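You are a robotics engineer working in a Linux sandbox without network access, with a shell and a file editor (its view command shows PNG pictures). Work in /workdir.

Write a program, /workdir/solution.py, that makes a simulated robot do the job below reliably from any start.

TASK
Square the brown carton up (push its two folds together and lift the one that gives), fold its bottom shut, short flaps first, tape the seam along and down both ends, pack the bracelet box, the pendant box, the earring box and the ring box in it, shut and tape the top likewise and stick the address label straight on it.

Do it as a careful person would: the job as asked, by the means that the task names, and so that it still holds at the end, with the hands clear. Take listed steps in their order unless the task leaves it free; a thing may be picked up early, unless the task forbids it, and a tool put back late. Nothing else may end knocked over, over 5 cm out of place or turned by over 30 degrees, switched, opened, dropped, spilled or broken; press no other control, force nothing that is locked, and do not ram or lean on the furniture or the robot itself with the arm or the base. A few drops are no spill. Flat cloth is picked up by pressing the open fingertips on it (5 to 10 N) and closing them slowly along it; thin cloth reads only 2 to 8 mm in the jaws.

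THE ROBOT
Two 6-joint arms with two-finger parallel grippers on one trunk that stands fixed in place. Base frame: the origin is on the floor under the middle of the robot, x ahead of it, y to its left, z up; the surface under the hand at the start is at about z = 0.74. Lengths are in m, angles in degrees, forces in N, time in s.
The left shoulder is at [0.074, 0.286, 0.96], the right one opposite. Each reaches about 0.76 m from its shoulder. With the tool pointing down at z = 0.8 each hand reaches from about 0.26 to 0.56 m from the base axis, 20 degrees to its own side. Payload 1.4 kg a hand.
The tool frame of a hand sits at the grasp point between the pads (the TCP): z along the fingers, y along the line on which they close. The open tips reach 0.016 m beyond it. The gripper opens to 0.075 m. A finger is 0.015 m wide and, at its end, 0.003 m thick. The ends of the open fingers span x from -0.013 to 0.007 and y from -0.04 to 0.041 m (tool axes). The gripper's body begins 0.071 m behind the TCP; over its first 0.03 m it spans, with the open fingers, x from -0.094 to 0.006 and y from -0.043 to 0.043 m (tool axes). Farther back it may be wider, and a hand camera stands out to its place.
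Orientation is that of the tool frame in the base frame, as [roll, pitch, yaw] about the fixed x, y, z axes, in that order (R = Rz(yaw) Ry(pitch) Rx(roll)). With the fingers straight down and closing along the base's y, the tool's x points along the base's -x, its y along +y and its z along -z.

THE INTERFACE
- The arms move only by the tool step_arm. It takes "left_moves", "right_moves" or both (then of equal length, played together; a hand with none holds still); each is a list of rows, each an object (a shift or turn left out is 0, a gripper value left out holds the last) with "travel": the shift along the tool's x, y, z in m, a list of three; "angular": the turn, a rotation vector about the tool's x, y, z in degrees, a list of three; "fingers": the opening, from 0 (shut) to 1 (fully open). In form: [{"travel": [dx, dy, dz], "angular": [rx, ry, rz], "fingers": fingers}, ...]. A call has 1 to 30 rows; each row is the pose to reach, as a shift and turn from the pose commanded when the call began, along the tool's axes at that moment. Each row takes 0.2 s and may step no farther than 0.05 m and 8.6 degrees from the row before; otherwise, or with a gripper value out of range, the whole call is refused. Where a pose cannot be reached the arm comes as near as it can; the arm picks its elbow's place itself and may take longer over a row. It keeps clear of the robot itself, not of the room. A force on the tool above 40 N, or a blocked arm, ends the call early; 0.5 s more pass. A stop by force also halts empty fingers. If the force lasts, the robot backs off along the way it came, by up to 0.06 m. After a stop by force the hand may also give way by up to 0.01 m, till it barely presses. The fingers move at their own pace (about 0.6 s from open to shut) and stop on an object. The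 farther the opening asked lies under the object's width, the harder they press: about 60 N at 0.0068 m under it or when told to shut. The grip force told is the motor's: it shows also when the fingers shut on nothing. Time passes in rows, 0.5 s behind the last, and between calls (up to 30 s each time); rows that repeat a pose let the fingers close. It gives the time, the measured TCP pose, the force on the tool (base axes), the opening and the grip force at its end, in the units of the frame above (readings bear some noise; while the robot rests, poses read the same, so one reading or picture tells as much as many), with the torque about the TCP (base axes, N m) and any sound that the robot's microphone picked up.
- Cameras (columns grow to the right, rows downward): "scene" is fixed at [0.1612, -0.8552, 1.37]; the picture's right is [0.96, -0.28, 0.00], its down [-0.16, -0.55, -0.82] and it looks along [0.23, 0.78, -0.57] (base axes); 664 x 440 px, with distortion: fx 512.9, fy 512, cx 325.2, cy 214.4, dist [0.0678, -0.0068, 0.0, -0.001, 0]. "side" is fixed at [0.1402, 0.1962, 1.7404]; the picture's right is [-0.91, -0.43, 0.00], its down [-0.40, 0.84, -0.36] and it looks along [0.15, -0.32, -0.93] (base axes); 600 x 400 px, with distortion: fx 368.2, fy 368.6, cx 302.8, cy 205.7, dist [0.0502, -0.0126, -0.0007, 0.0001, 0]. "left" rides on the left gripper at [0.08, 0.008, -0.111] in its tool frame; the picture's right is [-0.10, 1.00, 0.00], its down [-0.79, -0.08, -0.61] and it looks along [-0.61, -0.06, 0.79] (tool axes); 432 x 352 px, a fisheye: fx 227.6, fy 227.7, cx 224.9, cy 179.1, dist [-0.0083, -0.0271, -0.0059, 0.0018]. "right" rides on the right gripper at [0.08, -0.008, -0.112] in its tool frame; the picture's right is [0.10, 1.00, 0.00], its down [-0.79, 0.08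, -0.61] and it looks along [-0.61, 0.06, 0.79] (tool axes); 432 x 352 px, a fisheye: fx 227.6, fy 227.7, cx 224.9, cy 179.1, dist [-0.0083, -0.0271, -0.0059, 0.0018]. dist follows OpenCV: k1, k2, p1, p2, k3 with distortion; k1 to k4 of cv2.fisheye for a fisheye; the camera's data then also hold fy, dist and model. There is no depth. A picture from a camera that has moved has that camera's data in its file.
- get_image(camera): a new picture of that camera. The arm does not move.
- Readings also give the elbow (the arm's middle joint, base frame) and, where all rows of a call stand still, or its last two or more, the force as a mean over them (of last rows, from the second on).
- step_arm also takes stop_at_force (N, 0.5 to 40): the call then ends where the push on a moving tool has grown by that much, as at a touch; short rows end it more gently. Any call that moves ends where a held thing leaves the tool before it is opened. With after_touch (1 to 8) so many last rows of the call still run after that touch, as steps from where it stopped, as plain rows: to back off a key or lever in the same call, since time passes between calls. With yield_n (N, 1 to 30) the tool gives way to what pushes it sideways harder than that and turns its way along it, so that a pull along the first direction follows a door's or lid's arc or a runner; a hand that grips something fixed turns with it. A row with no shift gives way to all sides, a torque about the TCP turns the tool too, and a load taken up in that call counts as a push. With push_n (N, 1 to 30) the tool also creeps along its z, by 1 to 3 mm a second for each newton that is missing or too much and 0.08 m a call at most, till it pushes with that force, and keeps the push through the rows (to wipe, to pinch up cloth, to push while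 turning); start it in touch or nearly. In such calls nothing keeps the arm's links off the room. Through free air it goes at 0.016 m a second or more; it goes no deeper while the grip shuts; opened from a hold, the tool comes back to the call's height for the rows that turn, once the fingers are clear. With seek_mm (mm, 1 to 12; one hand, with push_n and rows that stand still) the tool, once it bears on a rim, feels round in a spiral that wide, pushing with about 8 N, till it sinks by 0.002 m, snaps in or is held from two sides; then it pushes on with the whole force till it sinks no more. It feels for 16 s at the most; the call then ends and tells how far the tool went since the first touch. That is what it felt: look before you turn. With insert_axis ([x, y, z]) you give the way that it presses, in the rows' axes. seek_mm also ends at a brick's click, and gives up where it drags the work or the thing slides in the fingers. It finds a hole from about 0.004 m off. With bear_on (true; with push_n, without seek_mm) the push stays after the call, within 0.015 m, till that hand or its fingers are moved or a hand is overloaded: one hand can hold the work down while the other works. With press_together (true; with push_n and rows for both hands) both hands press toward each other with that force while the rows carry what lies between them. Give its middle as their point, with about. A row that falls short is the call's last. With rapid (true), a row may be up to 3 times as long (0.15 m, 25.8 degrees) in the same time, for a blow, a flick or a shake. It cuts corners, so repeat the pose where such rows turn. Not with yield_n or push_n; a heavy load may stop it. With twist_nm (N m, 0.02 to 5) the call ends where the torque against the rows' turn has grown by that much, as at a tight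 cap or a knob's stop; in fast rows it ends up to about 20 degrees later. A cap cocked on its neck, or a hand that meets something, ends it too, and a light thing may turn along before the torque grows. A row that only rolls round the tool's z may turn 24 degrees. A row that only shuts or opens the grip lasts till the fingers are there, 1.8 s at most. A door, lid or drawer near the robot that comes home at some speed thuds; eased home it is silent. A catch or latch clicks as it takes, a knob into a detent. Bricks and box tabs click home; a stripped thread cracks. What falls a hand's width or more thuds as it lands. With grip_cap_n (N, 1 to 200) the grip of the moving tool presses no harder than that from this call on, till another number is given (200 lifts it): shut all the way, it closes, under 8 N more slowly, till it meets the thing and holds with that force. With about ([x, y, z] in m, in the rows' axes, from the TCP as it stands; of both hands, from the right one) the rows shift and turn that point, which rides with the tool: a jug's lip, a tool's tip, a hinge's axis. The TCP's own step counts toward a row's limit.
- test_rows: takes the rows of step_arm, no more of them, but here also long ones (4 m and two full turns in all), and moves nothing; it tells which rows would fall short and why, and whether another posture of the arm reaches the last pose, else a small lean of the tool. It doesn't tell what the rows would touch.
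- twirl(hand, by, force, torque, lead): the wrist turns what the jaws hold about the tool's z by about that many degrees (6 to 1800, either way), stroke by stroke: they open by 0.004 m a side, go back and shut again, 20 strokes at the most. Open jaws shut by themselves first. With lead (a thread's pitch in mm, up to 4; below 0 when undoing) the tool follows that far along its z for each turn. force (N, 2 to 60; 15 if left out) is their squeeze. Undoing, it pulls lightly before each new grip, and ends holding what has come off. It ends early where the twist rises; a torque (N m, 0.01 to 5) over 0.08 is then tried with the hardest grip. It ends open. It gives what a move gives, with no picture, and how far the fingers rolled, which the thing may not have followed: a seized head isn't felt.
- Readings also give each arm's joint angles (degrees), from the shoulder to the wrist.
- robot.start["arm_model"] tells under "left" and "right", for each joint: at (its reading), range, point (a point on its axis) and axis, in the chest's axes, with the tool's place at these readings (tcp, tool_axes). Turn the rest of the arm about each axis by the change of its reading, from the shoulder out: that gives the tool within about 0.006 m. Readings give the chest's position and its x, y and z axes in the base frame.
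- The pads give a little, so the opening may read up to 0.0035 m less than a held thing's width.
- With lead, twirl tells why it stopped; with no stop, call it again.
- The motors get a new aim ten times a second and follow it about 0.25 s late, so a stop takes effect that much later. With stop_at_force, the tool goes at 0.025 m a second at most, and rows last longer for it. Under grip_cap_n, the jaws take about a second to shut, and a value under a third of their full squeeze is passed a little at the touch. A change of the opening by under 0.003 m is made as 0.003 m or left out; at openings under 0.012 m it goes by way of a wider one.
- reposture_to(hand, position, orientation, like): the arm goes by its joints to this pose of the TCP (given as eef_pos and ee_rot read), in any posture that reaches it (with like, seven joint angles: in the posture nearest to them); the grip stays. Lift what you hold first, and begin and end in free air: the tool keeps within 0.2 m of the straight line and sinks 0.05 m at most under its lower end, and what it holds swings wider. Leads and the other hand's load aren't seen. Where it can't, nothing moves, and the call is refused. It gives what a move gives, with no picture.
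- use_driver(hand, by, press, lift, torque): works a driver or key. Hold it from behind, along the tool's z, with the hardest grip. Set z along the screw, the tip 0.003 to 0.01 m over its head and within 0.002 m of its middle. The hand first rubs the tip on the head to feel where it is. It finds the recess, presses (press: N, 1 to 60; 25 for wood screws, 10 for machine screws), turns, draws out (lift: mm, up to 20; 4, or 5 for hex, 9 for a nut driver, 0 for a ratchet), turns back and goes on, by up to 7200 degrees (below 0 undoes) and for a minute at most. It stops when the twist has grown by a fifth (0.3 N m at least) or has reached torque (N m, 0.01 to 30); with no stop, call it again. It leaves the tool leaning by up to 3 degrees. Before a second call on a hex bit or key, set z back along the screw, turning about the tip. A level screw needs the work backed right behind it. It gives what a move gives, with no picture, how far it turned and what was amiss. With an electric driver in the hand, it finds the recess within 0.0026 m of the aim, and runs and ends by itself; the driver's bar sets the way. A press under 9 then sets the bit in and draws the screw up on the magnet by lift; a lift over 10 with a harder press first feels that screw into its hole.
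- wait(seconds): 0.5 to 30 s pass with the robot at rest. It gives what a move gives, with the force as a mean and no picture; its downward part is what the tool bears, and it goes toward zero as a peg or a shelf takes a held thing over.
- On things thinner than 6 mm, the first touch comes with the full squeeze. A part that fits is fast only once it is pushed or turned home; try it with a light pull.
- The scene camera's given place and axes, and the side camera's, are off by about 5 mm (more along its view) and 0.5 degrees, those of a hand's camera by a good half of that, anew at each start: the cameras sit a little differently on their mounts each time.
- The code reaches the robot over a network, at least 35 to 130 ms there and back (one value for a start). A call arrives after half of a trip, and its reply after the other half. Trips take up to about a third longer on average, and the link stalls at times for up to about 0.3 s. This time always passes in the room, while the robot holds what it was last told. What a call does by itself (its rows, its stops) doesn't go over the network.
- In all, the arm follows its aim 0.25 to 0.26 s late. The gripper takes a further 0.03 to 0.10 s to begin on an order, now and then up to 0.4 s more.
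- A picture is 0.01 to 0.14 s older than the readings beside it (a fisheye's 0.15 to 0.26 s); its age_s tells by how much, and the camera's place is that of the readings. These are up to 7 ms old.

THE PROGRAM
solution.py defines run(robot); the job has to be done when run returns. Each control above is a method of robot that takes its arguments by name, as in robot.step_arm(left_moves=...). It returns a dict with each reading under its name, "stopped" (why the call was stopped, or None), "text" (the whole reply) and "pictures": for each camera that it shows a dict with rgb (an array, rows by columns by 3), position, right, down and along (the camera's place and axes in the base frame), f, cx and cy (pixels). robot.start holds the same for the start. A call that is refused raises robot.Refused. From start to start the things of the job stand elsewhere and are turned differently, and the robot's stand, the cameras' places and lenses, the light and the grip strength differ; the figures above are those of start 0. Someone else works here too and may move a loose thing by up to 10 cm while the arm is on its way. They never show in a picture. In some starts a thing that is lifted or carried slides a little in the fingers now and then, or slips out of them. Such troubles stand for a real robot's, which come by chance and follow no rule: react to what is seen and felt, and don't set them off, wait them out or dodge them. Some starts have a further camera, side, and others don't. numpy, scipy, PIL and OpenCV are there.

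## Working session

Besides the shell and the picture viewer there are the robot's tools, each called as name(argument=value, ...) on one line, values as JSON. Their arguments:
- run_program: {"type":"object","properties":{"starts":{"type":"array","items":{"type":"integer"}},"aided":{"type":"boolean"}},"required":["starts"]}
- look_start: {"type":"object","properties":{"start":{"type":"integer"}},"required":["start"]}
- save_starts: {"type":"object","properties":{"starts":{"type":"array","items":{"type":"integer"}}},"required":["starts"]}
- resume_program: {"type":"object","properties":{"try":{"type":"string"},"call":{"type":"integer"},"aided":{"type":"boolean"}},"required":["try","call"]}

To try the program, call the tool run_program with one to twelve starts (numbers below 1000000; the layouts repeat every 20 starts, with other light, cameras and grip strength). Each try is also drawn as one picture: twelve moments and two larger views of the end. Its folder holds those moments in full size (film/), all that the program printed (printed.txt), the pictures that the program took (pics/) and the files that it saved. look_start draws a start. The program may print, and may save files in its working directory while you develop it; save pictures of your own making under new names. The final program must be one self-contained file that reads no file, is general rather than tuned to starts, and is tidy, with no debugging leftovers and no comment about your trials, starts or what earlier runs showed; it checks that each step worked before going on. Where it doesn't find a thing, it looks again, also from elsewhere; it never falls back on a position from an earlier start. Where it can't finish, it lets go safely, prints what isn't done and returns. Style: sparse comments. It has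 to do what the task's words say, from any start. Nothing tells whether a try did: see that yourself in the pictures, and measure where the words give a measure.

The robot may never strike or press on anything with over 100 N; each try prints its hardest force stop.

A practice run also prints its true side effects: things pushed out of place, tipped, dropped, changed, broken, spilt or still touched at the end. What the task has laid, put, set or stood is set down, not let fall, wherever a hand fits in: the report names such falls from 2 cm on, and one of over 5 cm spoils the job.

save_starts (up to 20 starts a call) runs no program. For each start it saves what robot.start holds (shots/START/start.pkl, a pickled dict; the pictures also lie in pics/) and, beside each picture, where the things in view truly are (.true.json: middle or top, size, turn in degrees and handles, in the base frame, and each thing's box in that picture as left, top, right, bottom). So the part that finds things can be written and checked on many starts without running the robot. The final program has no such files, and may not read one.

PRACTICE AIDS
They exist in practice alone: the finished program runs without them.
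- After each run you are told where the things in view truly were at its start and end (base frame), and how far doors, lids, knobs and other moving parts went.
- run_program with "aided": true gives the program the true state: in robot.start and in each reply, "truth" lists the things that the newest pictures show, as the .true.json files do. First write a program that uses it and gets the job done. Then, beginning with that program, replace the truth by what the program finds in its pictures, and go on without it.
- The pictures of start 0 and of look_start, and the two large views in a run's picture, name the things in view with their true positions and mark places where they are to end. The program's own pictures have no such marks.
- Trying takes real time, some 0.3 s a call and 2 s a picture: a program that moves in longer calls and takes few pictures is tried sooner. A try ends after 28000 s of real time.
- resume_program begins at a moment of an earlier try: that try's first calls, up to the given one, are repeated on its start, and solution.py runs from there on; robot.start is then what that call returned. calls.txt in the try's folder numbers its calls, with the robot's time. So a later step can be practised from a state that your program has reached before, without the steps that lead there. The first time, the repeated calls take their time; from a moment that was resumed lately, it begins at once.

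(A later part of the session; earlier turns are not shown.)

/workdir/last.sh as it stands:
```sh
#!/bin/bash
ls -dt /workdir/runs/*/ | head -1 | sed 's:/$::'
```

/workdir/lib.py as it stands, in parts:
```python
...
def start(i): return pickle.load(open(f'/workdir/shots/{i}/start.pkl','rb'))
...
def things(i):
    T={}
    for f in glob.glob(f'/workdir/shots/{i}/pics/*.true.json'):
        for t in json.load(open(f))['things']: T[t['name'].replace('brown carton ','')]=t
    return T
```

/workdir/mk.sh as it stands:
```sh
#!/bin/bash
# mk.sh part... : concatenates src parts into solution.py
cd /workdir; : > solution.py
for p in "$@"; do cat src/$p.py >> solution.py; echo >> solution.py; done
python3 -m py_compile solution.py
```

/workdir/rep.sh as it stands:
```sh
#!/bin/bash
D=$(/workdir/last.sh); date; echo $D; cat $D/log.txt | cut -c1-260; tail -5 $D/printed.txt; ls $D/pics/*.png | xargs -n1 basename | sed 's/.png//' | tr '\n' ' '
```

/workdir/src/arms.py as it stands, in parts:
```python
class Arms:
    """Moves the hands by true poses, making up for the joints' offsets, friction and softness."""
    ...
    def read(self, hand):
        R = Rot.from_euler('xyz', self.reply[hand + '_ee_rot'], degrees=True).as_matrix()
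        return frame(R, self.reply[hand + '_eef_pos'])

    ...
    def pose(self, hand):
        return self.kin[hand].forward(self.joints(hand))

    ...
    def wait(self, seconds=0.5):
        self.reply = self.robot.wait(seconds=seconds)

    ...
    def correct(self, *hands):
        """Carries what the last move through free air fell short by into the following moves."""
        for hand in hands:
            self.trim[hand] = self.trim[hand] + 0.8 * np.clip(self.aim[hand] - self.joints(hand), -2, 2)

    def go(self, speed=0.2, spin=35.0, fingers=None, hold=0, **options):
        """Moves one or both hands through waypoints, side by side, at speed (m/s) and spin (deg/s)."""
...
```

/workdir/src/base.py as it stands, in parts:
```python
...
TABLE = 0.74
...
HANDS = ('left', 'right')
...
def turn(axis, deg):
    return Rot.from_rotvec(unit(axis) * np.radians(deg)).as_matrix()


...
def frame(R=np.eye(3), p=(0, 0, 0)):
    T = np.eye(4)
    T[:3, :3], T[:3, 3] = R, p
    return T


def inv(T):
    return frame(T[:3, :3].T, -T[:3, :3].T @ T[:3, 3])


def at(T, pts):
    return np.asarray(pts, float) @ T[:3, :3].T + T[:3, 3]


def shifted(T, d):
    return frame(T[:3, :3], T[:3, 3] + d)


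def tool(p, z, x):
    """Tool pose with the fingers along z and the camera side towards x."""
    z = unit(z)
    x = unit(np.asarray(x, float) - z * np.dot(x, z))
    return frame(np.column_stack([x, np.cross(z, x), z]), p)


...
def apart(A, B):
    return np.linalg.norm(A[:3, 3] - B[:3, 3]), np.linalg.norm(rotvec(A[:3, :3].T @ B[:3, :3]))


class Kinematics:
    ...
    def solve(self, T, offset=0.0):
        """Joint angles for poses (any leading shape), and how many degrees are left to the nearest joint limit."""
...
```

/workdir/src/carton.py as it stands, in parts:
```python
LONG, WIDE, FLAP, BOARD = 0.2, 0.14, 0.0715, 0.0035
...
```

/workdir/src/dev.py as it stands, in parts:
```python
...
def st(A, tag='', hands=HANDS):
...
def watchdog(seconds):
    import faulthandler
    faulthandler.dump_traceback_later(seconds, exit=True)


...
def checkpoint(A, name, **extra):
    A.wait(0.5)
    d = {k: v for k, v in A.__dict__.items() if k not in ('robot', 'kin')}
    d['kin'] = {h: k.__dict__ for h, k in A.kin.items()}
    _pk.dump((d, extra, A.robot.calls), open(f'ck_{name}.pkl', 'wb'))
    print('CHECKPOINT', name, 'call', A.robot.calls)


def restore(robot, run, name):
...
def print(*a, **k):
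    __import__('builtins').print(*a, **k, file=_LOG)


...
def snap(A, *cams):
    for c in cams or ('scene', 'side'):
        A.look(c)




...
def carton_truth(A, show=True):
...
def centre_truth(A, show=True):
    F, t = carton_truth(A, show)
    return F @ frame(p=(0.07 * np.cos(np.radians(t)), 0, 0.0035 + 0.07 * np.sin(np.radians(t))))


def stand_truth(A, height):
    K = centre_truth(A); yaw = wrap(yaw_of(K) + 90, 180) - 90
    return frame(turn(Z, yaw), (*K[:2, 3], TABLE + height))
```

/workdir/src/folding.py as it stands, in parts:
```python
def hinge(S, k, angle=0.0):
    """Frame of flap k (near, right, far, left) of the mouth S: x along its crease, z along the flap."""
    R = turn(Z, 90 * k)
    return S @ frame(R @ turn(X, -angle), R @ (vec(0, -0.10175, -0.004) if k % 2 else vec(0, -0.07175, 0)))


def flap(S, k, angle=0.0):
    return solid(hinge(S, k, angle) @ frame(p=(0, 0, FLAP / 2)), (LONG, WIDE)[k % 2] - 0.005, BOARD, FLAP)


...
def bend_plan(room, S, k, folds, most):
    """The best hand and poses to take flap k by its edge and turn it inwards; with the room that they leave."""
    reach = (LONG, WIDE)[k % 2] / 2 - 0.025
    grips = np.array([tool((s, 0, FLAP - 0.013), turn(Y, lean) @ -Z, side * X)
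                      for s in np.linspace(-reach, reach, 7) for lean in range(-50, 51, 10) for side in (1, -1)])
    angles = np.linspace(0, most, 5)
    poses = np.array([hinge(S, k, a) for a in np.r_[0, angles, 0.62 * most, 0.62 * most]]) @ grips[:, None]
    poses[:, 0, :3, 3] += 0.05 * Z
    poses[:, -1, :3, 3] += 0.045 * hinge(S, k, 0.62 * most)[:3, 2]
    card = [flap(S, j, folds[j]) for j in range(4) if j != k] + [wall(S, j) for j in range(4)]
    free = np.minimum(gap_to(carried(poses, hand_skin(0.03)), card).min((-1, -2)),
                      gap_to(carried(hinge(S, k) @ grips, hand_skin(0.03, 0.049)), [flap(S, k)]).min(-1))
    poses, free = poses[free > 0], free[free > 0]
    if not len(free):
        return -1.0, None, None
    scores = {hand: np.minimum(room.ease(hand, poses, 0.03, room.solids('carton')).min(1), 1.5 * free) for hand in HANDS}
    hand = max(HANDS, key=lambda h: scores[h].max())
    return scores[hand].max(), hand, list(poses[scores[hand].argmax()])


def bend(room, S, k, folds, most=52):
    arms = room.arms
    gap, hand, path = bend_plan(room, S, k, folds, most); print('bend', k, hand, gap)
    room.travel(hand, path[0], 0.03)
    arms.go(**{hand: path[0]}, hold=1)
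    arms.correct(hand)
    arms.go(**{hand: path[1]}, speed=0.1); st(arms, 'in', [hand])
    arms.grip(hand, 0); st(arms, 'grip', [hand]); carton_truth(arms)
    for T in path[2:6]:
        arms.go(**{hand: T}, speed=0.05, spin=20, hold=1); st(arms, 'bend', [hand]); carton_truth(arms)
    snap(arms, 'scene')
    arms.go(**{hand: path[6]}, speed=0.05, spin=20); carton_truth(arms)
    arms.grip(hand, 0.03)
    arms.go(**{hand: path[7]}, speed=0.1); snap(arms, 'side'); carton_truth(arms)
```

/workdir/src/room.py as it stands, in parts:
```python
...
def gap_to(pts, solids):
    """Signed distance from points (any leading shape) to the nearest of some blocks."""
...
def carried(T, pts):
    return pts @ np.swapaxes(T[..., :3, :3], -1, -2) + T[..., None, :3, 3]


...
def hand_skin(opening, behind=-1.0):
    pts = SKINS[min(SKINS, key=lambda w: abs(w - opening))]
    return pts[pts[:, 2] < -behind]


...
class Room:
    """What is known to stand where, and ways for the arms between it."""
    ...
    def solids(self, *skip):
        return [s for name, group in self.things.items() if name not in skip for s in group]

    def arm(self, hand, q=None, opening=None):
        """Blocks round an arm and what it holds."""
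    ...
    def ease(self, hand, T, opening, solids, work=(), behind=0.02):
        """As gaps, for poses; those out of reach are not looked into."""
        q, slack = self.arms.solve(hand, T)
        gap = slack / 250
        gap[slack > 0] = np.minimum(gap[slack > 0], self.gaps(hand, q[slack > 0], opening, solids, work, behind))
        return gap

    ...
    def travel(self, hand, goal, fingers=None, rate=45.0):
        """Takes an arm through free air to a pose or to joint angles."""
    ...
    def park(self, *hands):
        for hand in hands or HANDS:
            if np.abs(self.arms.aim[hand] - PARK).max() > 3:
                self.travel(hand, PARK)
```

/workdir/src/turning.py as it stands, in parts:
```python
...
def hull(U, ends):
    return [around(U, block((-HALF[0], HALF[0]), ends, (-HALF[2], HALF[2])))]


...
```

```bash
cd /workdir
cat >> src/folding.py <<'EOF'


def push_plan(room, S, hand, k, folds, most, opening=0.04):
    """Poses in which two fingertips, coming down outside flap k, push it over; with the room that they leave."""
    angles = np.r_[folds[k] - 15, np.linspace(folds[k], most, 8)]
    radii = np.interp(angles, (25, 90), (0.056, 0.045 if k % 2 else 0.036))
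    card = [flap(S, j, folds[j]) for j in ((k + 1) % 4, (k + 3) % 4)]
    paths = []
    for first in (5, 15, 25, 35):
        for last in (40, 46):
            for back in (-16, -8, 0, 8, 16):
                path = []
                for angle, r in zip(angles, radii):
                    lean, aside = np.interp(angle, (20, 80), (first, last)), np.interp(angle, (20, 80), (back, 0))
                    R = hinge(S, k)[:3, :3] @ turn(Y, aside) @ turn(X, lean)
                    T = tool((0, 0, 0), R @ -Z, R @ -Y)
                    tips = at(T, [(-0.006, 0, 0.016), (0.007, 0, 0.016)])
                    H = hinge(S, k, angle)
                    path.append(shifted(T, at(H, (0, -BOARD / 2, r)) - tips[(tips @ H[:3, 1]).argmax()]))
                paths.append((first / 20000 - abs(back) / 3000, [shifted(path[0], 0.05 * Z)] + path))
    poses = np.array([p for _, p in paths])
    gaps = room.ease(hand, poses, opening, room.solids('carton') + card).min(1)
    best = np.argmax(np.minimum(gaps, 0.012) + [liking for liking, _ in paths])
    return gaps[best], list(poses[best])


def fold_pair(room, S, flaps, folds, most, dwell):
    arms = room.arms
    plans = {hand: push_plan(room, S, hand, k, folds, most) for hand, k in zip(HANDS, flaps)}
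    print({h: round(p[0], 3) for h, p in plans.items()})
    paths = {h: p[1] for h, p in plans.items()}
    print('between', min(room.gaps('left', arms.solve('left', l)[0][None], 0.04, room.arm('right', arms.solve('right', r)[0], 0.04))[0] for l, r in zip(paths['left'], paths['right'])))
    for hand in HANDS:
        room.travel(hand, paths[hand][0], 0.04)
    arms.go(**{h: p[:2] for h, p in paths.items()}, speed=0.1, hold=1); st(arms, 'beside'); snap(arms, 'side'); carton_truth(arms)
    arms.correct(*HANDS)
    for k in range(3, 10):
        arms.go(**{h: p[k] for h, p in paths.items()}, speed=0.04, hold=1); st(arms, str(k)); carton_truth(arms)
    snap(arms)
    arms.wait(dwell); carton_truth(arms)
    arms.go(**{h: [p[7], p[6], shifted(p[6], 0.04 * Z), p[0]] for h, p in paths.items()}, speed=0.08); snap(arms, 'side'); carton_truth(arms)
EOF
cat > src/x.py <<'EOF'
def run(robot):
    watchdog(900)
    A,e=restore(robot,'040_start17','bent'); snap(A,'side'); room=Room(A)
    room.things['carton']=hull(centre_truth(A),(-0.12,0.12))
    fold_pair(room,stand_truth(A,0.1675),(3,1),[0,24,0,23],130,5)
    room.park(); snap(A); carton_truth(A)
    checkpoint(A,'short')
    room.things['carton']=hull(centre_truth(A),(-0.12,0.12))
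    fold_pair(room,stand_truth(A,0.1675),(2,0),[0,90,0,90],100,10)
    room.park(); snap(A); carton_truth(A)
    checkpoint(A,'long')
EOF
./mk.sh base arms vision survey room carton turning folding dev x
cat > t.py <<'EOF'
exec(open('lib.py').read())
exec(open('src/turning.py').read()); exec(open('src/folding.py').read())
class R0: start=start(0)
A=Arms(R0); room=Room(A)
for c in ((0.36,-0.1),(0.36,-0.15),(0.40,-0.15),(0.40,-0.1),(0.44,-0.15)):
  for yaw in (-90,-70,-60,-50,-40):
    S=frame(turn(Z,yaw),(*c,TABLE+0.1675)); s=''
    for fl,folds,most in (((3,1),[0,24,0,23],130),((2,0),[0,90,0,90],100)):
        pl={h:push_plan(room,S,h,k,folds,most) for h,k in zip(HANDS,fl)}
        b=min(room.gaps('left', A.solve('left', l)[0][None], 0.04, room.arm('right', A.solve('right', r)[0], 0.04))[0] for l, r in zip(pl['left'][1], pl['right'][1]))
        s+=f" | {pl['left'][0]*1000:4.0f} {pl['right'][0]*1000:4.0f} b{b*1000:4.0f}"
    P(c,yaw,s)
EOF
time python3 t.py
```

```text
(0.36, -0.1) -90  |   25   25 b  41 | -377   15 b-148
(0.36, -0.1) -70  |   25   21 b  37 | -239   15 b-117
(0.36, -0.1) -60  |   25   15 b  34 | -159   15 b -96
(0.36, -0.1) -50  |   25  -24 b  30 |  -74   15 b -72
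(0.36, -0.1) -40  |   25  -59 b  30 |   -1   15 b  -6
(0.36, -0.15) -90  |   25   13 b  37 | -504   15 b-138
(0.36, -0.15) -70  |   25   22 b  34 | -348   15 b-104
(0.36, -0.15) -60  |   25  -19 b  30 | -258   15 b -81
(0.36, -0.15) -50  |   25  -55 b  34 | -165   15 b -54
(0.36, -0.15) -40  |   25  -87 b  34 |  -63   15 b -27
(0.4, -0.15) -90  |   25   25 b  41 | -615   15 b-140
(0.4, -0.15) -70  |   25   13 b  34 | -458   15 b-107
(0.4, -0.15) -60  |   25  -20 b  34 | -367   15 b -85
(0.4, -0.15) -50  |   25  -57 b  30 | -270   15 b -59
(0.4, -0.15) -40  |   25  -98 b  30 | -168   15 b -33
(0.4, -0.1) -90  |   25   25 b  41 | -488   15 b-148
(0.4, -0.1) -70  |   25   20 b  34 | -349   15 b-119
(0.4, -0.1) -60  |   25    1 b  30 | -267   15 b -99
(0.4, -0.1) -50  |   25  -46 b  34 | -179   15 b -76
(0.4, -0.1) -40  |   25  -98 b  30 |  -88   15 b -49
(0.44, -0.15) -90  |   25   25 b  41 | -735   15 b-141
(0.44, -0.15) -70  |   25   -2 b  30 | -577   15 b-110
(0.44, -0.15) -60  |   25  -53 b  34 | -484   15 b -89
(0.44, -0.15) -50  |   25 -135 b  34 | -384   15 b -63
(0.44, -0.15) -40  |   25 -152 b  26 | -282   15 b -35
real	0m7.088s
user	0m6.749s
sys	0m0.434s
```

```bash
cd /workdir; python3 - <<'EOF'
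s=open('src/folding.py').read()
s=s.replace("""    reach = (LONG, WIDE)[k % 2] / 2 - 0.025
    grips = np.array([tool((s, 0, FLAP - 0.013), turn(Y, lean) @ -Z, side * X)
                      for s in np.linspace(-reach, reach, 7) for lean in range(-50, 51, 10) for side in (1, -1)])
""","""    reach = (LONG, WIDE)[k % 2] / 2 - 0.016
    grips = np.array([tool((s, 0, FLAP - 0.014), turn(Y, lean) @ -Z, side * turn(Y, lean) @ X)
                      for s in np.linspace(-reach, reach, 9) for lean in range(-90, 91, 10) for side in (1, -1)
                      if abs(lean) <= 50 or s * np.sign(lean) == reach])
""")
s=s.replace("""np.r_[0, angles, 0.62 * most, 0.62 * most]]) @ grips[:, None]
    poses[:, 0, :3, 3] += 0.05 * Z
    poses[:, -1, :3, 3] += 0.045 * hinge(S, k, 0.62 * most)[:3, 2]
""","""np.r_[0, angles, most - SPRING, most - SPRING]]) @ grips[:, None]
    poses[:, 0, :3, 3] += 0.05 * Z
    poses[:, -1, :3, 3] += 0.045 * hinge(S, k, most - SPRING)[:3, 2]
""")
s=s.replace("gap_to(carried(poses, hand_skin(0.03)), card).min((-1, -2))","gap_to(carried(poses, hand_skin(0.0)), card).min((-1, -2))")
s="SPRING = 27.5\n\n\n"+s
open('src/folding.py','w').write(s)
EOF
cat > t.py <<'EOF'
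exec(open('lib.py').read())
exec(open('src/turning.py').read()); exec(open('src/folding.py').read())
class R0: start=start(0)
A=Arms(R0); room=Room(A)
for c in ((0.36,-0.1),(0.40,-0.15),(0.44,-0.15)):
  for yaw in (-90,-75,-60):
    S=frame(turn(Z,yaw),(*c,TABLE+0.1675)); s=''
    for k,folds in ((0,[0,90,0,90]),(2,[45,90,0,90])):
      for most in (60,72):
        g,h,p=bend_plan(room,S,k,folds,most)
        G=inv(hinge(S,k))@p[1] if p else np.eye(4)
        s+=f' | k{k} {most}: {g*1000:4.0f} {h and h[0]} s{G[0,3]*100:3.0f} l{np.degrees(np.arcsin(G[0,2])):3.0f}'
    P(c,yaw,s)
EOF
time python3 t.py
```

```text
(0.36, -0.1) -90  | k0 60:   23 l s -8 l 80 | k0 72:    6 l s -8 l 80 | k2 60:   22 r s -8 l 50 | k2 72:   13 r s -8 l 40
(0.36, -0.1) -75  | k0 60:   23 l s -8 l 80 | k0 72:    6 l s -8 l 80 | k2 60:   13 l s  8 l-80 | k2 72:    5 l s  8 l-70
(0.36, -0.1) -60  | k0 60:   10 l s -8 l 80 | k0 72:    6 l s -8 l 80 | k2 60:   13 l s  8 l-80 | k2 72:    5 l s  8 l-70
(0.4, -0.15) -90  | k0 60:   23 l s -8 l 80 | k0 72:    6 l s -8 l 80 | k2 60:   21 l s  8 l-90 | k2 72:    6 l s  8 l-80
(0.4, -0.15) -75  | k0 60:   23 l s -8 l 80 | k0 72:    6 l s -8 l 80 | k2 60:   21 l s  8 l-90 | k2 72:    6 l s  8 l-80
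(0.4, -0.15) -60  | k0 60:   23 l s -8 l 80 | k0 72:    6 l s -8 l 80 | k2 60:   21 l s  8 lnan | k2 72:    6 l s  8 l-80
(0.44, -0.15) -90  | k0 60:   23 l s -8 l 80 | k0 72:    6 l s -8 l 80 | k2 60:   21 l s  8 l-90 | k2 72:    6 l s  8 l-80
(0.44, -0.15) -75  | k0 60:   23 l s -8 l 80 | k0 72:    6 l s -8 l 80 | k2 60:   21 l s  8 l-90 | k2 72:    6 l s  8 l-80
(0.44, -0.15) -60  | k0 60:   23 l s -8 l 80 | k0 72:    6 l s -8 l 80 | k2 60:   21 l s  8 lnan | k2 72:    6 l s  8 l-80/workdir/t.py:12: RuntimeWarning: invalid value encountered in arcsin
  s+=f' | k{k} {most}: {g*1000:4.0f} {h and h[0]} s{G[0,3]*100:3.0f} l{np.degrees(np.arcsin(G[0,2])):3.0f}'

real	0m8.931s
user	0m8.851s
sys	0m0.248s
```

```bash
cd /workdir; cat > src/x.py <<'EOF'
def run(robot):
    watchdog(900)
    A,e=restore(robot,'040_start17','bent'); snap(A,'side'); room=Room(A)
    room.things['carton']=hull(centre_truth(A),(-0.12,0.12))
    fold_pair(room,stand_truth(A,0.1675),(3,1),[0,24,0,23],128,5)
    room.park(); snap(A); carton_truth(A)
    checkpoint(A,'short')
    room.things['carton']=hull(centre_truth(A),(-0.12,0.12))
    bend(room,stand_truth(A,0.1675),0,[0,90,0,90],70)
    bend(room,stand_truth(A,0.1675),2,[42,90,0,90],70)
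    room.park(); snap(A); carton_truth(A)
    checkpoint(A,'long')
EOF
./mk.sh base arms vision survey room carton turning folding dev x
```

```text
(no output)
```

resume_program(try="040_start17", call=125, aided=true)

```text
start 17: the program ran to its end; ended at 290 s after 52 calls; force stops 0; side effects: none; picture: runs/041_start17/film.png
truly, at the start (base frame, m): brown carton middle [0.468, -0.131, 0.742], turned -91.0 degrees; bracelet box middle [0.666, -0.05, 0.753], turned 44.0 degrees; brown carton inside top [0.426, -0.131, 0.813], turned -91.0 degrees; pendant box middle [0.543, 0.116, 0.755], turned 130.0 degrees; earring box middle [0.398, 0.126, 0.754], turned -22.0 degrees; ring box middle [0.356, 0.236, 0.759], turned -83.0 degrees; address label middle [0.639, 0.101, 0.815], turned -88.0 degrees; brown carton front bottom flap middle [0.384, -0.13, 0.742], turned to 0.0 degrees (shut 90.0, open 0.0); brown carton left bottom flap middle [0.389, -0.1, 0.748], turned to 0.0 degrees (shut 90.0, open 0.0); brown carton back bottom flap middle [0.382, -0.27, 0.751], turned to 0.0 degrees (shut 90.0, open 0.0); care box middle [0.475, 0.455, 0.755], turned -90.0 degrees; brown carton left wall middle [0.469, -0.101, 0.748], turned to 2.0 degrees (shut 90.0, open 0.0); brown carton right bottom flap middle [0.386, -0.3, 0.744], turned to -0.0 degrees (shut 90.0, open 0.0); brown carton back wall middle [0.466, -0.271, 0.751], turned to 178.0 degrees (shut 90.0, open 0.0); brown carton right wall middle [0.466, -0.302, 0.744], turned to 2.0 degrees (shut 90.0, open 0.0); brown carton left top flap middle [0.549, -0.103, 0.748], turned to 0.0 degrees (shut 90.0, open 0.0)
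truly, at the end (base frame, m): brown carton middle [0.336, -0.172, 0.885], turned -61.0 degrees; bracelet box middle [0.666, -0.05, 0.753], turned 44.0 degrees; pendant box middle [0.543, 0.116, 0.755], turned 130.0 degrees; earring box middle [0.398, 0.126, 0.754], turned -22.0 degrees; ring box middle [0.356, 0.236, 0.759], turned -83.0 degrees; address label middle [0.639, 0.101, 0.815], turned -88.0 degrees; brown carton right top flap middle [0.317, -0.303, 0.814], turned to -0.0 degrees (shut 90.0, open 0.0); brown carton front top flap middle [0.263, -0.213, 0.885], turned to -0.2 degrees (shut 90.0, open 0.0); brown carton right wall middle [0.387, -0.264, 0.813], turned to 87.4 degrees (shut 90.0, open 0.0); care box middle [0.475, 0.455, 0.755], turned -90.0 degrees; brown carton front bottom flap middle [0.409, -0.132, 0.89], turned to -6.8 degrees (shut 90.0, open 0.0); brown carton back top flap middle [0.266, -0.218, 0.742], turned to 1.1 degrees (shut 90.0, open 0.0); brown carton left top flap middle [0.219, -0.125, 0.813], turned to 1.4 degrees (shut 90.0, open 0.0); brown carton back wall middle [0.339, -0.177, 0.742], turned to 92.6 degrees (shut 90.0, open 0.0); red tape gun middle [0.509, -0.485, 0.769], turned 21.0 degrees; brown carton left wall middle [0.288, -0.086, 0.813], turned to 87.4 degrees (shut 90.0, open 0.0)
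truly, parts that move: brown carton front bottom flap turns from 90 (shut) to 0 (open) degrees: 0 at the start, -22 to 7.3 on the way, -6.8 at the end; brown carton left bottom flap turns from 90 (shut) to 0 (open) degrees: 0 at the start, -1.7 to 108.8 on the way, 62.4 at the end; brown carton back bottom flap turns from 90 (shut) to 0 (open) degrees: 0 at the start, -0.4 to 1.1 on the way, 1.1 at the end; brown carton left wall turns from 90 (shut) to 0 (open) degrees: 2 at the start, 2 to 90.3 on the way, 87.4 at the end; brown carton right bottom flap turns from 90 (shut) to 0 (open) degrees: -0 at the start, -0 to 119.6 on the way, 68.9 at the end; brown carton back wall turns from 90 (shut) to 0 (open) degrees: 178 at the start, 89.7 to 178 on the way, 92.6 at the end; brown carton right wall turns from 90 (shut) to 0 (open) degrees: 2 at the start, 2 to 90.3 on the way, 87.4 at the end; brown carton left top flap turns from 90 (shut) to 0 (open) degrees: 0 at the start, 0 to 1.5 on the way, 1.4 at the end
```

```bash
cd /workdir; ./rep.sh
```

```text
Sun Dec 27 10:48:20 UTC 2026
/workdir/runs/041_start17
    carton c[ 0.399 -0.144  0.859] rpy[-90.1  -0.  -62.7] skew 88 bot[-0.4, 24.0, -0.3, 23.1] top[1.1, -0.0, nan, nan] n8 err0.6
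    carton c[ 0.399 -0.144  0.859] rpy[-90.1  -0.  -62.7] skew 88 bot[-0.4, 24.0, -0.3, 23.1] top[1.1, -0.0, nan, nan] n8 err0.6
{'left': np.float64(0.025), 'right': np.float64(-0.015)}
between 0.03304419501666539
   route left 2 1 -0.003 [0.032 0.02 ]
   route right 2 1 -0.003 [ 0.032 -0.015]
[215.6] beside stop=None | l p[ 0.349 -0.048  0.956] lag[  0   1 -13] 2.5d F[ 5 -6  2] w39.6 | r p[ 0.445 -0.24   0.972] lag[-1  1 -1] 0.3d F[9 0 3] w39.6
    carton c[ 0.399 -0.144  0.859] rpy[-90.    0.  -62.7] skew 88 bot[-0.4, 24.0, -0.3, 23.1] top[nan, -0.0, nan, -0.0] n10 err0.6
[217.2] 3 stop=None | l p[ 0.361 -0.068  0.958] lag[0 4 1] 0.9d F[-5  8  0] w39.6 | r p[ 0.44  -0.227  0.96 ] lag[ 4 -7  1] 2.0d F[-9 -2 -3] w39.6
    carton c[ 0.399 -0.144  0.859] rpy[-90.    0.  -62.9] skew 88 bot[-0.4, 32.1, -0.3, 36.5] top[1.0, -0.0, nan, -0.0] n11 err0.6
[218.6] 4 stop=None | l p[ 0.368 -0.078  0.95 ] lag[-1 10 -3] 2.5d F[-8 12 -1] w39.6 | r p[ 0.438 -0.221  0.952] lag[ 4 -8  5] 2.1d F[-10  -1  -1] w39.6
    carton c[ 0.402 -0.148  0.859] rpy[-90.1   0.  -63.3] skew 90 bot[-0.4, 45.5, -0.3, 49.8] top[0.9, -0.0, nan, -0.0] n11 err0.5
MISS right -1.0 [   6.   32.   75.   86.   57. -115.]
[219.8] 5 stop=None | l p[ 0.371 -0.083  0.941] lag[0 9 1] 2.0d F[0 3 8] w39.6 | r p[ 0.437 -0.215  0.942] lag[ 10 -14   2] 4.8d F[-10  -2   0] w39.6
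    carton c[ 0.403 -0.147  0.859] rpy[-90.   -0.  -62.7] skew 89 bot[-0.4, 59.7, -0.3, 63.9] top[0.5, -0.0, nan, -0.0] n11 err0.5
MISS right -3.9 [   5.   36.   73.   89.   54. -118.]
[221.1] 6 stop=None | l p[ 0.375 -0.089  0.932] lag[3 4 5] 0.6d F[0 2 6] w39.6 | r p[ 0.439 -0.211  0.932] lag[ 11 -10   4] 4.0d F[-10  -2   1] w39.6
    carton c[ 0.404 -0.146  0.859] rpy[-89.9  -0.  -62.5] skew 89 bot[-0.4, 76.1, -0.3, 79.6] top[-0.1, -0.0, nan, -0.0] n11 err0.5
MISS right -2.7 [   5.   36.   74.   88.   54. -118.]
[222.2] 7 stop=None | l p[ 0.376 -0.093  0.924] lag[ 4 -1  8] 0.8d F[0 3 6] w39.6 | r p[ 0.435 -0.21   0.923] lag[ 6 -8  7] 2.8d F[-1 -3  7] w39.6
    carton c[ 0.404 -0.146  0.859] rpy[-90.    0.  -62.5] skew 89 bot[-0.4, 92.8, -0.3, 91.2] top[-0.1, -0.0, nan, -0.0] n11 err0.5
MISS right -0.7 [   4.   37.   76.   85.   54. -119.]
[223.4] 8 stop=None | l p[ 0.38  -0.1    0.919] lag[  9 -10  15] 3.6d F[1 0 6] w39.6 | r p[ 0.428 -0.201  0.912] lag[-1  3  8] 3.0d F[0 0 6] w39.6
    carton c[ 0.404 -0.146  0.859] rpy[-89.9  -0.  -62.5] skew 89 bot[-0.4, 103.4, -0.3, 94.9] top[nan, -0.0, 1.8, -0.0] n11 err0.4
MISS right -1.6 [   4.   38.   77.   84.   54. -120.]
[224.7] 9 stop=None | l p[ 0.379 -0.097  0.908] lag[ 11 -12  14] 3.8d F[ 2 -1  6] w39.6 | r p[ 0.426 -0.202  0.899] lag[-6  7  6] 3.5d F[-2  2  5] w39.6
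    carton c[ 0.404 -0.146  0.859] rpy[-89.9  -0.1 -62.6] skew 89 bot[-0.4, 117.8, -0.3, 107.9] top[-0.1, -0.0, nan, -0.0] n11 err0.6
    carton c[ 0.404 -0.146  0.859] rpy[-89.9  -0.1 -62.6] skew 89 bot[-0.4, 119.6, -0.3, 108.8] top[-0.1, -0.0, nan, -0.0] n11 err0.5
MISS right -12.4 [   5.   36.   64.   98.   54. -118.]
    carton c[ 0.406 -0.144  0.859] rpy[-90.   -0.  -61.1] skew 88 bot[-0.4, 69.8, -0.3, 63.3] top[-0.1, -0.0, nan, -0.0] n11 err0.6
   route left 2 1 -0.003 [0.02  0.032]
   route right 2 1 -0.003 [-0.015  0.032]
    carton c[ 0.406 -0.144  0.859] rpy[-90.   -0.  -61.1] skew 88 bot[-0.4, 69.8, -0.3, 63.3] top[-0.1, -0.0, nan, nan] n9 err0.6
CHECKPOINT short call 147
    carton c[ 0.406 -0.144  0.859] rpy[-89.9  -0.  -61.1] skew 88 bot[-0.4, 69.8, -0.3, 63.3] top[-0.1, -0.0, nan, nan] n8 err0.6
    carton c[ 0.406 -0.144  0.859] rpy[-89.9  -0.  -61.1] skew 88 bot[-0.4, 69.8, -0.3, 63.3] top[-0.1, -0.0, nan, nan] n8 err0.6
bend 0 left 0.009009571898299063
   route left 3 7 -0.003 [0.032 0.023]
[251.2] in stop=None | l p[ 0.307 -0.105  0.954] lag[  2   3 -11] 2.5d F[1 0 4] w29.4
[252.6] grip stop=None | l p[ 0.308 -0.106  0.958] lag[ 4  2 -7] 1.3d F[ 5 -3  0] w2.6
    carton c[ 0.408 -0.144  0.859] rpy[-89.9  -0.1 -61.6] skew 88 bot[-0.1, 69.8, -0.3, 63.3] top[-0.1, nan, nan, -0.0] n10 err0.6
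[254.4] bend stop=None | l p[ 0.333 -0.099  0.97 ] lag[14  1  8] 4.4d F[-5  5  5] w2.6
    carton c[ 0.422 -0.145  0.87 ] rpy[-95.5  -2.6 -60. ] skew 90 bot[7.2, 69.8, -0.3, 63.5] top[-0.1, nan, nan, -0.0] n10 err0.5
[256.2] bend stop=None | l p[ 0.357 -0.094  0.989] lag[24 -2 35] 10.2d F[-4  4  6] w2.6
    carton c[ 0.43  -0.162  0.89 ] rpy[-109.9   -8.6  -59.9] skew 90 bot[7.3, 69.9, -0.3, 63.6] top[-0.1, nan, nan, -0.0] n10 err0.8
[258.0] bend stop=None | l p[ 0.375 -0.086  0.987] lag[31  0 45] 13.2d F[-2  4  9] w2.6
    carton c[ 0.426 -0.173  0.89 ] rpy[-126.4  -11.3  -58. ] skew 90 bot[7.3, 70.0, -0.3, 63.6] top[-0.1, nan, nan, 0.0] n10 err0.4
[259.8] bend stop=None | l p[ 0.36  -0.084  0.932] lag[ 9 -2  5] 1.3d F[-1 -1  3] w2.6
    carton c[ 0.332 -0.191  0.834] rpy[-165.2   -1.1  -61.7] skew 87 bot[-6.2, 69.4, -0.4, 62.7] top[-0.1, -0.0, nan, 1.3] n10 err0.7
    carton c[ 0.336 -0.192  0.844] rpy[-156.1   -2.9  -62.3] skew 87 bot[-22.0, 69.2, -0.4, 62.7] top[-0.1, -0.0, nan, 1.5] n10 err0.7
    carton c[ 0.34  -0.184  0.845] rpy[-158.9   -3.8  -60.7] skew 87 bot[-7.2, 69.1, -0.4, 62.6] top[-0.3, -0.0, nan, 1.5] n10 err0.5
    carton c[ 0.34  -0.184  0.845] rpy[-158.9   -3.8  -60.7] skew 87 bot[-7.2, 69.1, -0.4, 62.6] top[-0.3, -0.0, nan, 1.5] n10 err0.5
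bend 2 left 0.009009571898299065
   route left 2 1 -0.003 [-0.016  0.023]
[268.9] in stop=None | l p[ 0.362 -0.077  0.954] lag[ -2   3 -11] 2.6d F[2 1 4] w29.7
[269.7] grip stop=None | l p[ 0.363 -0.077  0.957] lag[ 0  2 -8] 1.6d F[ 6 -4 -2] w0.0
    carton c[ 0.347 -0.169  0.813] rpy[-180.     0.   -60.1] skew 87 bot[-6.8, 68.9, 1.1, 62.4] top[-0.2, -0.0, nan, 1.4] n11 err0.7
[271.5] bend stop=None | l p[ 0.351 -0.085  0.958] lag[ 3  3 -5] 0.8d F[ 4 -3  1] w0.0
    carton c[ 0.347 -0.169  0.813] rpy[-180.     0.   -60.1] skew 87 bot[-6.8, 68.9, 1.1, 62.4] top[-0.2, -0.0, nan, 1.4] n11 err0.7
[273.4] bend stop=None | l p[ 0.338 -0.092  0.944] lag[  3   3 -10] 1.8d F[3 0 4] w0.0
    carton c[ 0.347 -0.169  0.813] rpy[-180.     0.   -60.1] skew 87 bot[-6.8, 68.9, 1.1, 62.4] top[-0.2, -0.0, nan, 1.4] n11 err0.7
[275.2] bend stop=None | l p[ 0.327 -0.097  0.931] lag[  4   4 -12] 2.1d F[ 2 -1  4] w0.0
    carton c[ 0.347 -0.169  0.813] rpy[-180.     0.   -60.1] skew 87 bot[-6.8, 68.9, 1.1, 62.4] top[-0.2, -0.0, nan, 1.4] n11 err0.7
[277.0] bend stop=None | l p[ 0.319 -0.1    0.913] lag[  3   5 -14] 2.4d F[2 0 4] w0.0
    carton c[ 0.347 -0.169  0.813] rpy[-180.     0.   -60.1] skew 87 bot[-6.8, 68.9, 1.1, 62.4] top[-0.2, -0.0, nan, 1.4] n11 err0.7
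    carton c[ 0.347 -0.169  0.813] rpy[-180.     0.   -60.1] skew 87 bot[-6.8, 68.9, 1.1, 62.4] top[-0.2, -0.0, nan, 1.4] n11 err0.7
    carton c[ 0.347 -0.169  0.813] rpy[-179.9    0.   -60.1] skew 87 bot[-6.8, 68.9, nan, 62.4] top[-0.2, -0.0, 1.1, 1.4] n11 err0.7
   route left 3 48 -0.001 [0.003 0.032]
    carton c[ 0.347 -0.169  0.813] rpy[-179.8    0.1  -60.1] skew 87 bot[-6.8, 68.9, nan, nan] top[-0.2, -0.0, 1.1, 1.4] n9 err0.8
CHECKPOINT long call 177
160_side 165_side 174_scene 175_side 178_side 182_scene 183_side 194_scene 198_side 208_scene 212_side 214_scene 215_side 
```

```bash
cd /workdir
python3 - <<'EOF'
s=open('src/folding.py').read()
s=s.replace("for last in (40, 46):","for last in (38, 44):")
s=s.replace("np.interp(angle, (20, 80), (first, last)), np","np.interp(angle, (20, 80, 110, 150), (first, last, last, 24)), np")
s=s.replace("most - SPRING","sprung(most)").replace("SPRING = 27.5\n","def sprung(angle):\n    return 0.68 * (angle - 16.5)\n")
s=s.replace("arms.wait(dwell); carton_truth(arms)","arms.wait(dwell); carton_truth(arms); arms.go(**{h: p[8] for h, p in paths.items()}, speed=0.05)")
s=s.replace("[p[7], p[6], shifted(p[6], 0.04 * Z), p[0]]","[p[7], p[6], p[5], shifted(p[5], 0.05 * Z)]")
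s=s.replace("""        arms.go(**{hand: T}, speed=0.05, spin=20, hold=1); st(arms, 'bend', [hand]); carton_truth(arms)
""","""        arms.go(**{hand: T}, speed=0.05, spin=20, hold=1); st(arms, 'bend', [hand]); carton_truth(arms)
        if apart(arms.pose(hand), T)[0] > 0.03:
            break
""")
open('src/folding.py','w').write(s)
EOF
cat > src/x.py <<'EOF'
def run(robot):
    watchdog(900)
    A,e=restore(robot,'040_start17','bent'); snap(A,'side'); room=Room(A)
    room.things['carton']=hull(centre_truth(A),(-0.12,0.12))
    fold_pair(room,stand_truth(A,0.1675),(3,1),[0,24,0,23],162,15)
    room.park(); snap(A); carton_truth(A)
    checkpoint(A,'short')
    room.things['carton']=hull(centre_truth(A),(-0.12,0.12))
    bend(room,stand_truth(A,0.1675),0,[0,90,0,90],68)
    bend(room,stand_truth(A,0.1675),2,[42,90,0,90],68)
    room.park(); snap(A); carton_truth(A)
    checkpoint(A,'long')
EOF
./mk.sh base arms vision survey room carton turning folding dev x
```

```text
(no output)
```

resume_program(try="040_start17", call=125, aided=true)

```text
start 17: the program ran to its end; ended at 300 s after 53 calls; force stops 0; side effects: none; picture: runs/042_start17/film.png
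truly, at the start (base frame, m): brown carton middle [0.468, -0.131, 0.742], turned -91.0 degrees; bracelet box middle [0.666, -0.05, 0.753], turned 44.0 degrees; brown carton inside top [0.426, -0.131, 0.813], turned -91.0 degrees; pendant box middle [0.543, 0.116, 0.755], turned 130.0 degrees; earring box middle [0.398, 0.126, 0.754], turned -22.0 degrees; ring box middle [0.356, 0.236, 0.759], turned -83.0 degrees; address label middle [0.639, 0.101, 0.815], turned -88.0 degrees; brown carton front bottom flap middle [0.384, -0.13, 0.742], turned to 0.0 degrees (shut 90.0, open 0.0); brown carton left bottom flap middle [0.389, -0.1, 0.748], turned to 0.0 degrees (shut 90.0, open 0.0); brown carton back bottom flap middle [0.382, -0.27, 0.751], turned to 0.0 degrees (shut 90.0, open 0.0); care box middle [0.475, 0.455, 0.755], turned -90.0 degrees; brown carton left wall middle [0.469, -0.101, 0.748], turned to 2.0 degrees (shut 90.0, open 0.0); brown carton right bottom flap middle [0.386, -0.3, 0.744], turned to -0.0 degrees (shut 90.0, open 0.0); brown carton back wall middle [0.466, -0.271, 0.751], turned to 178.0 degrees (shut 90.0, open 0.0); brown carton right wall middle [0.466, -0.302, 0.744], turned to 2.0 degrees (shut 90.0, open 0.0); brown carton left top flap middle [0.549, -0.103, 0.748], turned to 0.0 degrees (shut 90.0, open 0.0)
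truly, at the end (base frame, m): brown carton middle [0.337, -0.181, 0.859], turned -63.0 degrees; bracelet box middle [0.666, -0.05, 0.753], turned 44.0 degrees; brown carton inside top [0.401, -0.148, 0.901], turned -63.0 degrees; pendant box middle [0.543, 0.116, 0.755], turned 130.0 degrees; earring box middle [0.398, 0.126, 0.754], turned -22.0 degrees; ring box middle [0.356, 0.236, 0.759], turned -83.0 degrees; address label middle [0.639, 0.101, 0.815], turned -88.0 degrees; brown carton front bottom flap middle [0.353, -0.173, 0.938], turned to 29.2 degrees (shut 90.0, open 0.0); brown carton right bottom flap middle [0.433, -0.208, 0.904], turned to 89.4 degrees (shut 90.0, open 0.0); brown carton right wall middle [0.448, -0.241, 0.859], turned to 88.1 degrees (shut 90.0, open 0.0); care box middle [0.475, 0.455, 0.755], turned -90.0 degrees; brown carton right top flap middle [0.448, -0.241, 0.779], turned to -0.0 degrees (shut 90.0, open 0.0); brown carton front top flap middle [0.337, -0.181, 0.775], turned to 0.5 degrees (shut 90.0, open 0.0); brown carton back bottom flap middle [0.45, -0.128, 0.937], turned to 32.7 degrees (shut 90.0, open 0.0); brown carton left bottom flap middle [0.371, -0.092, 0.905], turned to 87.0 degrees (shut 90.0, open 0.0); red tape gun middle [0.509, -0.485, 0.769], turned 21.0 degrees
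truly, parts that move: brown carton front bottom flap turns from 90 (shut) to 0 (open) degrees: 0 at the start, -0.4 to 61.7 on the way, 29.2 at the end; brown carton left bottom flap turns from 90 (shut) to 0 (open) degrees: 0 at the start, 0 to 144.1 on the way, 87 at the end; brown carton back bottom flap turns from 90 (shut) to 0 (open) degrees: 0 at the start, -0.6 to 67.3 on the way, 32.7 at the end; brown carton left wall turns from 90 (shut) to 0 (open) degrees: 2 at the start, 2 to 91.3 on the way, 88.1 at the end; brown carton right bottom flap turns from 90 (shut) to 0 (open) degrees: -0 at the start, -0 to 148.3 on the way, 89.4 at the end; brown carton back wall turns from 90 (shut) to 0 (open) degrees: 178 at the start, 88.7 to 178 on the way, 91.9 at the end; brown carton right wall turns from 90 (shut) to 0 (open) degrees: 2 at the start, 2 to 91.3 on the way, 88.1 at the end; brown carton left top flap turns from 90 (shut) to 0 (open) degrees: 0 at the start, 0 to 0 on the way, -0 at the end
```

```bash
cd /workdir; ./rep.sh | grep -v route
```

```text
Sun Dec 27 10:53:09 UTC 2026
/workdir/runs/042_start17
    carton c[ 0.399 -0.144  0.859] rpy[-90.1  -0.  -62.7] skew 88 bot[-0.4, 24.0, -0.3, 23.1] top[1.1, -0.0, nan, nan] n8 err0.6
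    carton c[ 0.399 -0.144  0.859] rpy[-90.1  -0.  -62.7] skew 88 bot[-0.4, 24.0, -0.3, 23.1] top[1.1, -0.0, nan, nan] n8 err0.6
{'left': np.float64(0.025), 'right': np.float64(-0.009)}
between 0.020357393334000055
[215.6] beside stop=None | l p[ 0.35  -0.049  0.956] lag[  0   1 -13] 2.2d F[ 6 -7  2] w39.6 | r p[ 0.444 -0.239  0.972] lag[-1  0 -2] 0.2d F[8 1 3] w39.6
    carton c[ 0.399 -0.144  0.859] rpy[-90.    0.  -62.7] skew 88 bot[-0.4, 24.0, -0.3, 23.1] top[nan, -0.0, nan, -0.0] n10 err0.6
[217.5] 3 stop=None | l p[ 0.362 -0.071  0.955] lag[-1  4  2] 0.8d F[-6  9 -1] w39.6 | r p[ 0.439 -0.222  0.959] lag[ 5 -6  3] 2.3d F[-8 -2 -3] w39.6
    carton c[ 0.399 -0.145  0.859] rpy[-90.    0.  -62.9] skew 88 bot[-0.4, 35.4, -0.3, 39.6] top[1.0, -0.0, nan, -0.0] n11 err0.6
[219.1] 4 stop=None | l p[ 0.367 -0.082  0.945] lag[-4 10  0] 2.6d F[-7 11  1] w39.6 | r p[ 0.437 -0.215  0.948] lag[ 10 -14   4] 4.1d F[-9 -2 -2] w39.6
    carton c[ 0.401 -0.146  0.859] rpy[-90.1   0.  -62.9] skew 88 bot[-0.4, 51.7, -0.3, 58.4] top[0.5, -0.0, nan, -0.0] n11 err0.5
MISS right -2.3 [   6.   35.   74.   88.   55. -117.]
[220.5] 5 stop=None | l p[ 0.371 -0.086  0.934] lag[-2  7  6] 1.6d F[0 3 7] w39.6 | r p[ 0.438 -0.209  0.934] lag[10 -8  6] 3.8d F[-10  -2   2] w39.6
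    carton c[ 0.402 -0.145  0.859] rpy[-90.    0.1 -62.9] skew 88 bot[-0.4, 73.5, -0.3, 77.1] top[-0.5, -0.0, nan, -0.0] n11 err0.5
MISS right -0.7 [   6.   35.   75.   86.   55. -117.]
[221.7] 6 stop=None | l p[ 0.376 -0.092  0.921] lag[4 0 9] 0.7d F[-1  2  7] w39.6 | r p[ 0.434 -0.208  0.922] lag[ 5 -6 10] 2.2d F[ 2 -3  7] w39.6
    carton c[ 0.402 -0.145  0.859] rpy[-89.9   0.  -63. ] skew 88 bot[-0.4, 94.3, -0.3, 94.4] top[-0.6, -0.0, nan, -0.0] n11 err0.5
[222.9] 7 stop=None | l p[ 0.383 -0.099  0.913] lag[ 13 -10  15] 4.0d F[-5  8  1] w39.6 | r p[ 0.427 -0.2    0.903] lag[-4  6  5] 1.9d F[7 0 3] w39.6
    carton c[ 0.402 -0.145  0.859] rpy[-90.1   0.  -62.8] skew 88 bot[-0.4, 113.3, -0.3, 103.6] top[nan, -0.0, 2.0, -0.0] n11 err0.5
[224.1] 8 stop=None | l p[ 0.381 -0.094  0.9  ] lag[ 15 -13  13] 4.5d F[-4  7  0] w39.6 | r p[ 0.428 -0.205  0.889] lag[-6  8  3] 2.6d F[8 1 3] w39.6
    carton c[ 0.402 -0.145  0.859] rpy[-90.1   0.  -62.8] skew 88 bot[-0.4, 129.1, -0.3, 120.5] top[nan, -0.0, 2.0, -0.0] n11 err0.5
[225.3] 9 stop=None | l p[ 0.376 -0.085  0.889] lag[ 16 -15  10] 4.6d F[ 2 -2  4] w39.6 | r p[ 0.432 -0.212  0.881] lag[-8 12  3] 3.0d F[-2  3  4] w39.6
    carton c[ 0.402 -0.145  0.859] rpy[-90.1   0.1 -62.8] skew 88 bot[-0.4, 144.0, -0.3, 137.6] top[nan, -0.0, 2.0, -0.0] n11 err0.5
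    carton c[ 0.402 -0.145  0.859] rpy[-90.1   0.  -62.8] skew 88 bot[-0.4, 148.3, -0.3, 144.1] top[nan, -0.0, 2.0, -0.0] n11 err0.5
MISS right -13.8 [   6.   35.   62.   99.   55. -117.]
    carton c[ 0.409 -0.143  0.859] rpy[-90.   -0.1 -59.6] skew 87 bot[-0.4, 89.5, -0.6, 86.8] top[-0.4, -0.0, nan, -0.0] n11 err0.7
    carton c[ 0.409 -0.143  0.859] rpy[-90.   -0.1 -59.5] skew 87 bot[-0.4, 89.5, -0.6, 86.8] top[-0.4, -0.0, nan, nan] n9 err0.6
CHECKPOINT short call 148
    carton c[ 0.409 -0.143  0.859] rpy[-90.   -0.1 -59.5] skew 87 bot[-0.4, 89.5, -0.6, 86.8] top[-0.4, -0.0, nan, nan] n8 err0.6
    carton c[ 0.409 -0.143  0.859] rpy[-90.   -0.1 -59.5] skew 87 bot[-0.4, 89.5, -0.6, 86.8] top[-0.4, -0.0, nan, nan] n8 err0.6
bend 0 left 0.011917006514937926
[262.2] in stop=None | l p[ 0.306 -0.107  0.952] lag[  0   3 -13] 2.6d F[ 1 -1  4] w29.4
[263.0] grip stop=None | l p[ 0.307 -0.109  0.957] lag[ 1  1 -8] 1.2d F[ 3 -6  0] w2.6
    carton c[ 0.406 -0.147  0.859] rpy[-90.1  -0.1 -60.5] skew 87 bot[0.0, 89.5, -0.6, 86.8] top[-0.4, nan, nan, -0.0] n10 err0.6
[264.8] bend stop=None | l p[ 0.328 -0.103  0.963] lag[ 7 -1  1] 2.1d F[-4  5  3] w2.6
    carton c[ 0.417 -0.147  0.865] rpy[-93.1  -1.5 -59.8] skew 90 bot[11.4, 89.5, -0.6, 86.8] top[-0.4, nan, nan, -0.0] n10 err0.6
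[266.6] bend stop=None | l p[ 0.342 -0.094  0.961] lag[8 0 6] 3.4d F[-1  0  5] w2.6
    carton c[ 0.421 -0.146  0.869] rpy[-94.9  -2.6 -59.6] skew 91 bot[25.6, 89.5, -0.6, 86.8] top[-0.4, nan, nan, -0.0] n10 err0.6
[268.4] bend stop=None | l p[ 0.352 -0.089  0.95 ] lag[ 7 -1  7] 3.0d F[-6  1  5] w2.6
    carton c[ 0.42  -0.146  0.868] rpy[-94.5  -2.2 -59.7] skew 91 bot[43.3, 89.5, -0.6, 86.8] top[-0.4, nan, nan, -0.0] n10 err0.6
[270.2] bend stop=None | l p[ 0.356 -0.085  0.936] lag[ 4 -1  7] 3.1d F[-5  2  6] w2.6
    carton c[ 0.417 -0.145  0.867] rpy[-93.6  -2.1 -60.5] skew 90 bot[61.7, 89.5, -0.6, 87.6] top[-0.4, nan, nan, -0.0] n10 err0.6
    carton c[ 0.415 -0.141  0.859] rpy[-90.    0.  -60.1] skew 88 bot[34.6, 89.5, -0.6, 87.8] top[-0.4, nan, nan, -0.0] n10 err0.6
    carton c[ 0.416 -0.141  0.859] rpy[-89.9  -0.1 -59.9] skew 88 bot[29.6, 89.5, -0.6, 87.5] top[-0.4, nan, nan, -0.0] n10 err0.5
    carton c[ 0.416 -0.141  0.859] rpy[-89.9  -0.1 -59.9] skew 88 bot[29.6, 89.5, -0.6, 87.5] top[-0.4, nan, nan, -0.0] n10 err0.5
bend 2 left 0.011917006514937926
[279.8] in stop=None | l p[ 0.434 -0.034  0.956] lag[-3  1 -9] 2.4d F[1 0 4] w29.4
[281.1] grip stop=None | l p[ 0.436 -0.034  0.959] lag[-1  0 -6] 1.2d F[ 6 -3  0] w2.6
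    carton c[ 0.41  -0.143  0.859] rpy[-90.2  -0.1 -60.9] skew 88 bot[29.4, 89.5, -0.4, 87.3] top[nan, nan, 1.1, -0.0] n10 err0.6
[282.9] bend stop=None | l p[ 0.423 -0.043  0.958] lag[ 0  0 -4] 2.0d F[ 7 -4  0] w2.6
    carton c[ 0.409 -0.144  0.861] rpy[-89.2  -0.4 -61.5] skew 88 bot[29.3, 89.5, 14.7, 87.3] top[nan, nan, 1.1, -0.0] n10 err0.7
[284.7] bend stop=None | l p[ 0.411 -0.049  0.952] lag[ 2  1 -3] 1.5d F[1 0 6] w2.6
    carton c[ 0.41  -0.143  0.86 ] rpy[-89.8  -0.6 -61.8] skew 88 bot[29.2, 89.5, 32.6, 87.4] top[nan, nan, 1.1, -0.0] n10 err0.6
[286.5] bend stop=None | l p[ 0.401 -0.056  0.941] lag[ 3  1 -3] 1.2d F[1 0 6] w2.6
    carton c[ 0.411 -0.144  0.86 ] rpy[-89.9  -0.5 -61.9] skew 88 bot[29.2, 89.5, 50.1, 87.4] top[nan, nan, 1.1, -0.0] n10 err0.7
[288.3] bend stop=None | l p[ 0.394 -0.06   0.928] lag[ 3  1 -1] 1.0d F[3 0 6] w2.6
    carton c[ 0.411 -0.143  0.86 ] rpy[-89.8  -0.5 -61.7] skew 88 bot[29.2, 89.5, 67.2, 87.3] top[-0.3, nan, 1.1, -0.0] n10 err0.7
    carton c[ 0.412 -0.144  0.859] rpy[-90.   -0.  -62.1] skew 88 bot[29.2, 89.5, 36.3, 87.0] top[nan, nan, 1.2, -0.0] n10 err0.6
    carton c[ 0.412 -0.144  0.859] rpy[-90.1  -0.  -62.1] skew 88 bot[29.2, 89.4, 32.7, 87.0] top[nan, nan, 1.2, -0.0] n10 err0.6
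    carton c[ 0.412 -0.144  0.859] rpy[-90.2  -0.  -62. ] skew 88 bot[29.2, 89.4, 32.7, 87.0] top[0.5, -0.0, nan, nan] n8 err0.7
CHECKPOINT long call 178
161_side 166_side 174_scene 175_side 180_side 183_scene 184_side 195_scene 199_side 209_scene 213_side 215_scene 216_side 
```

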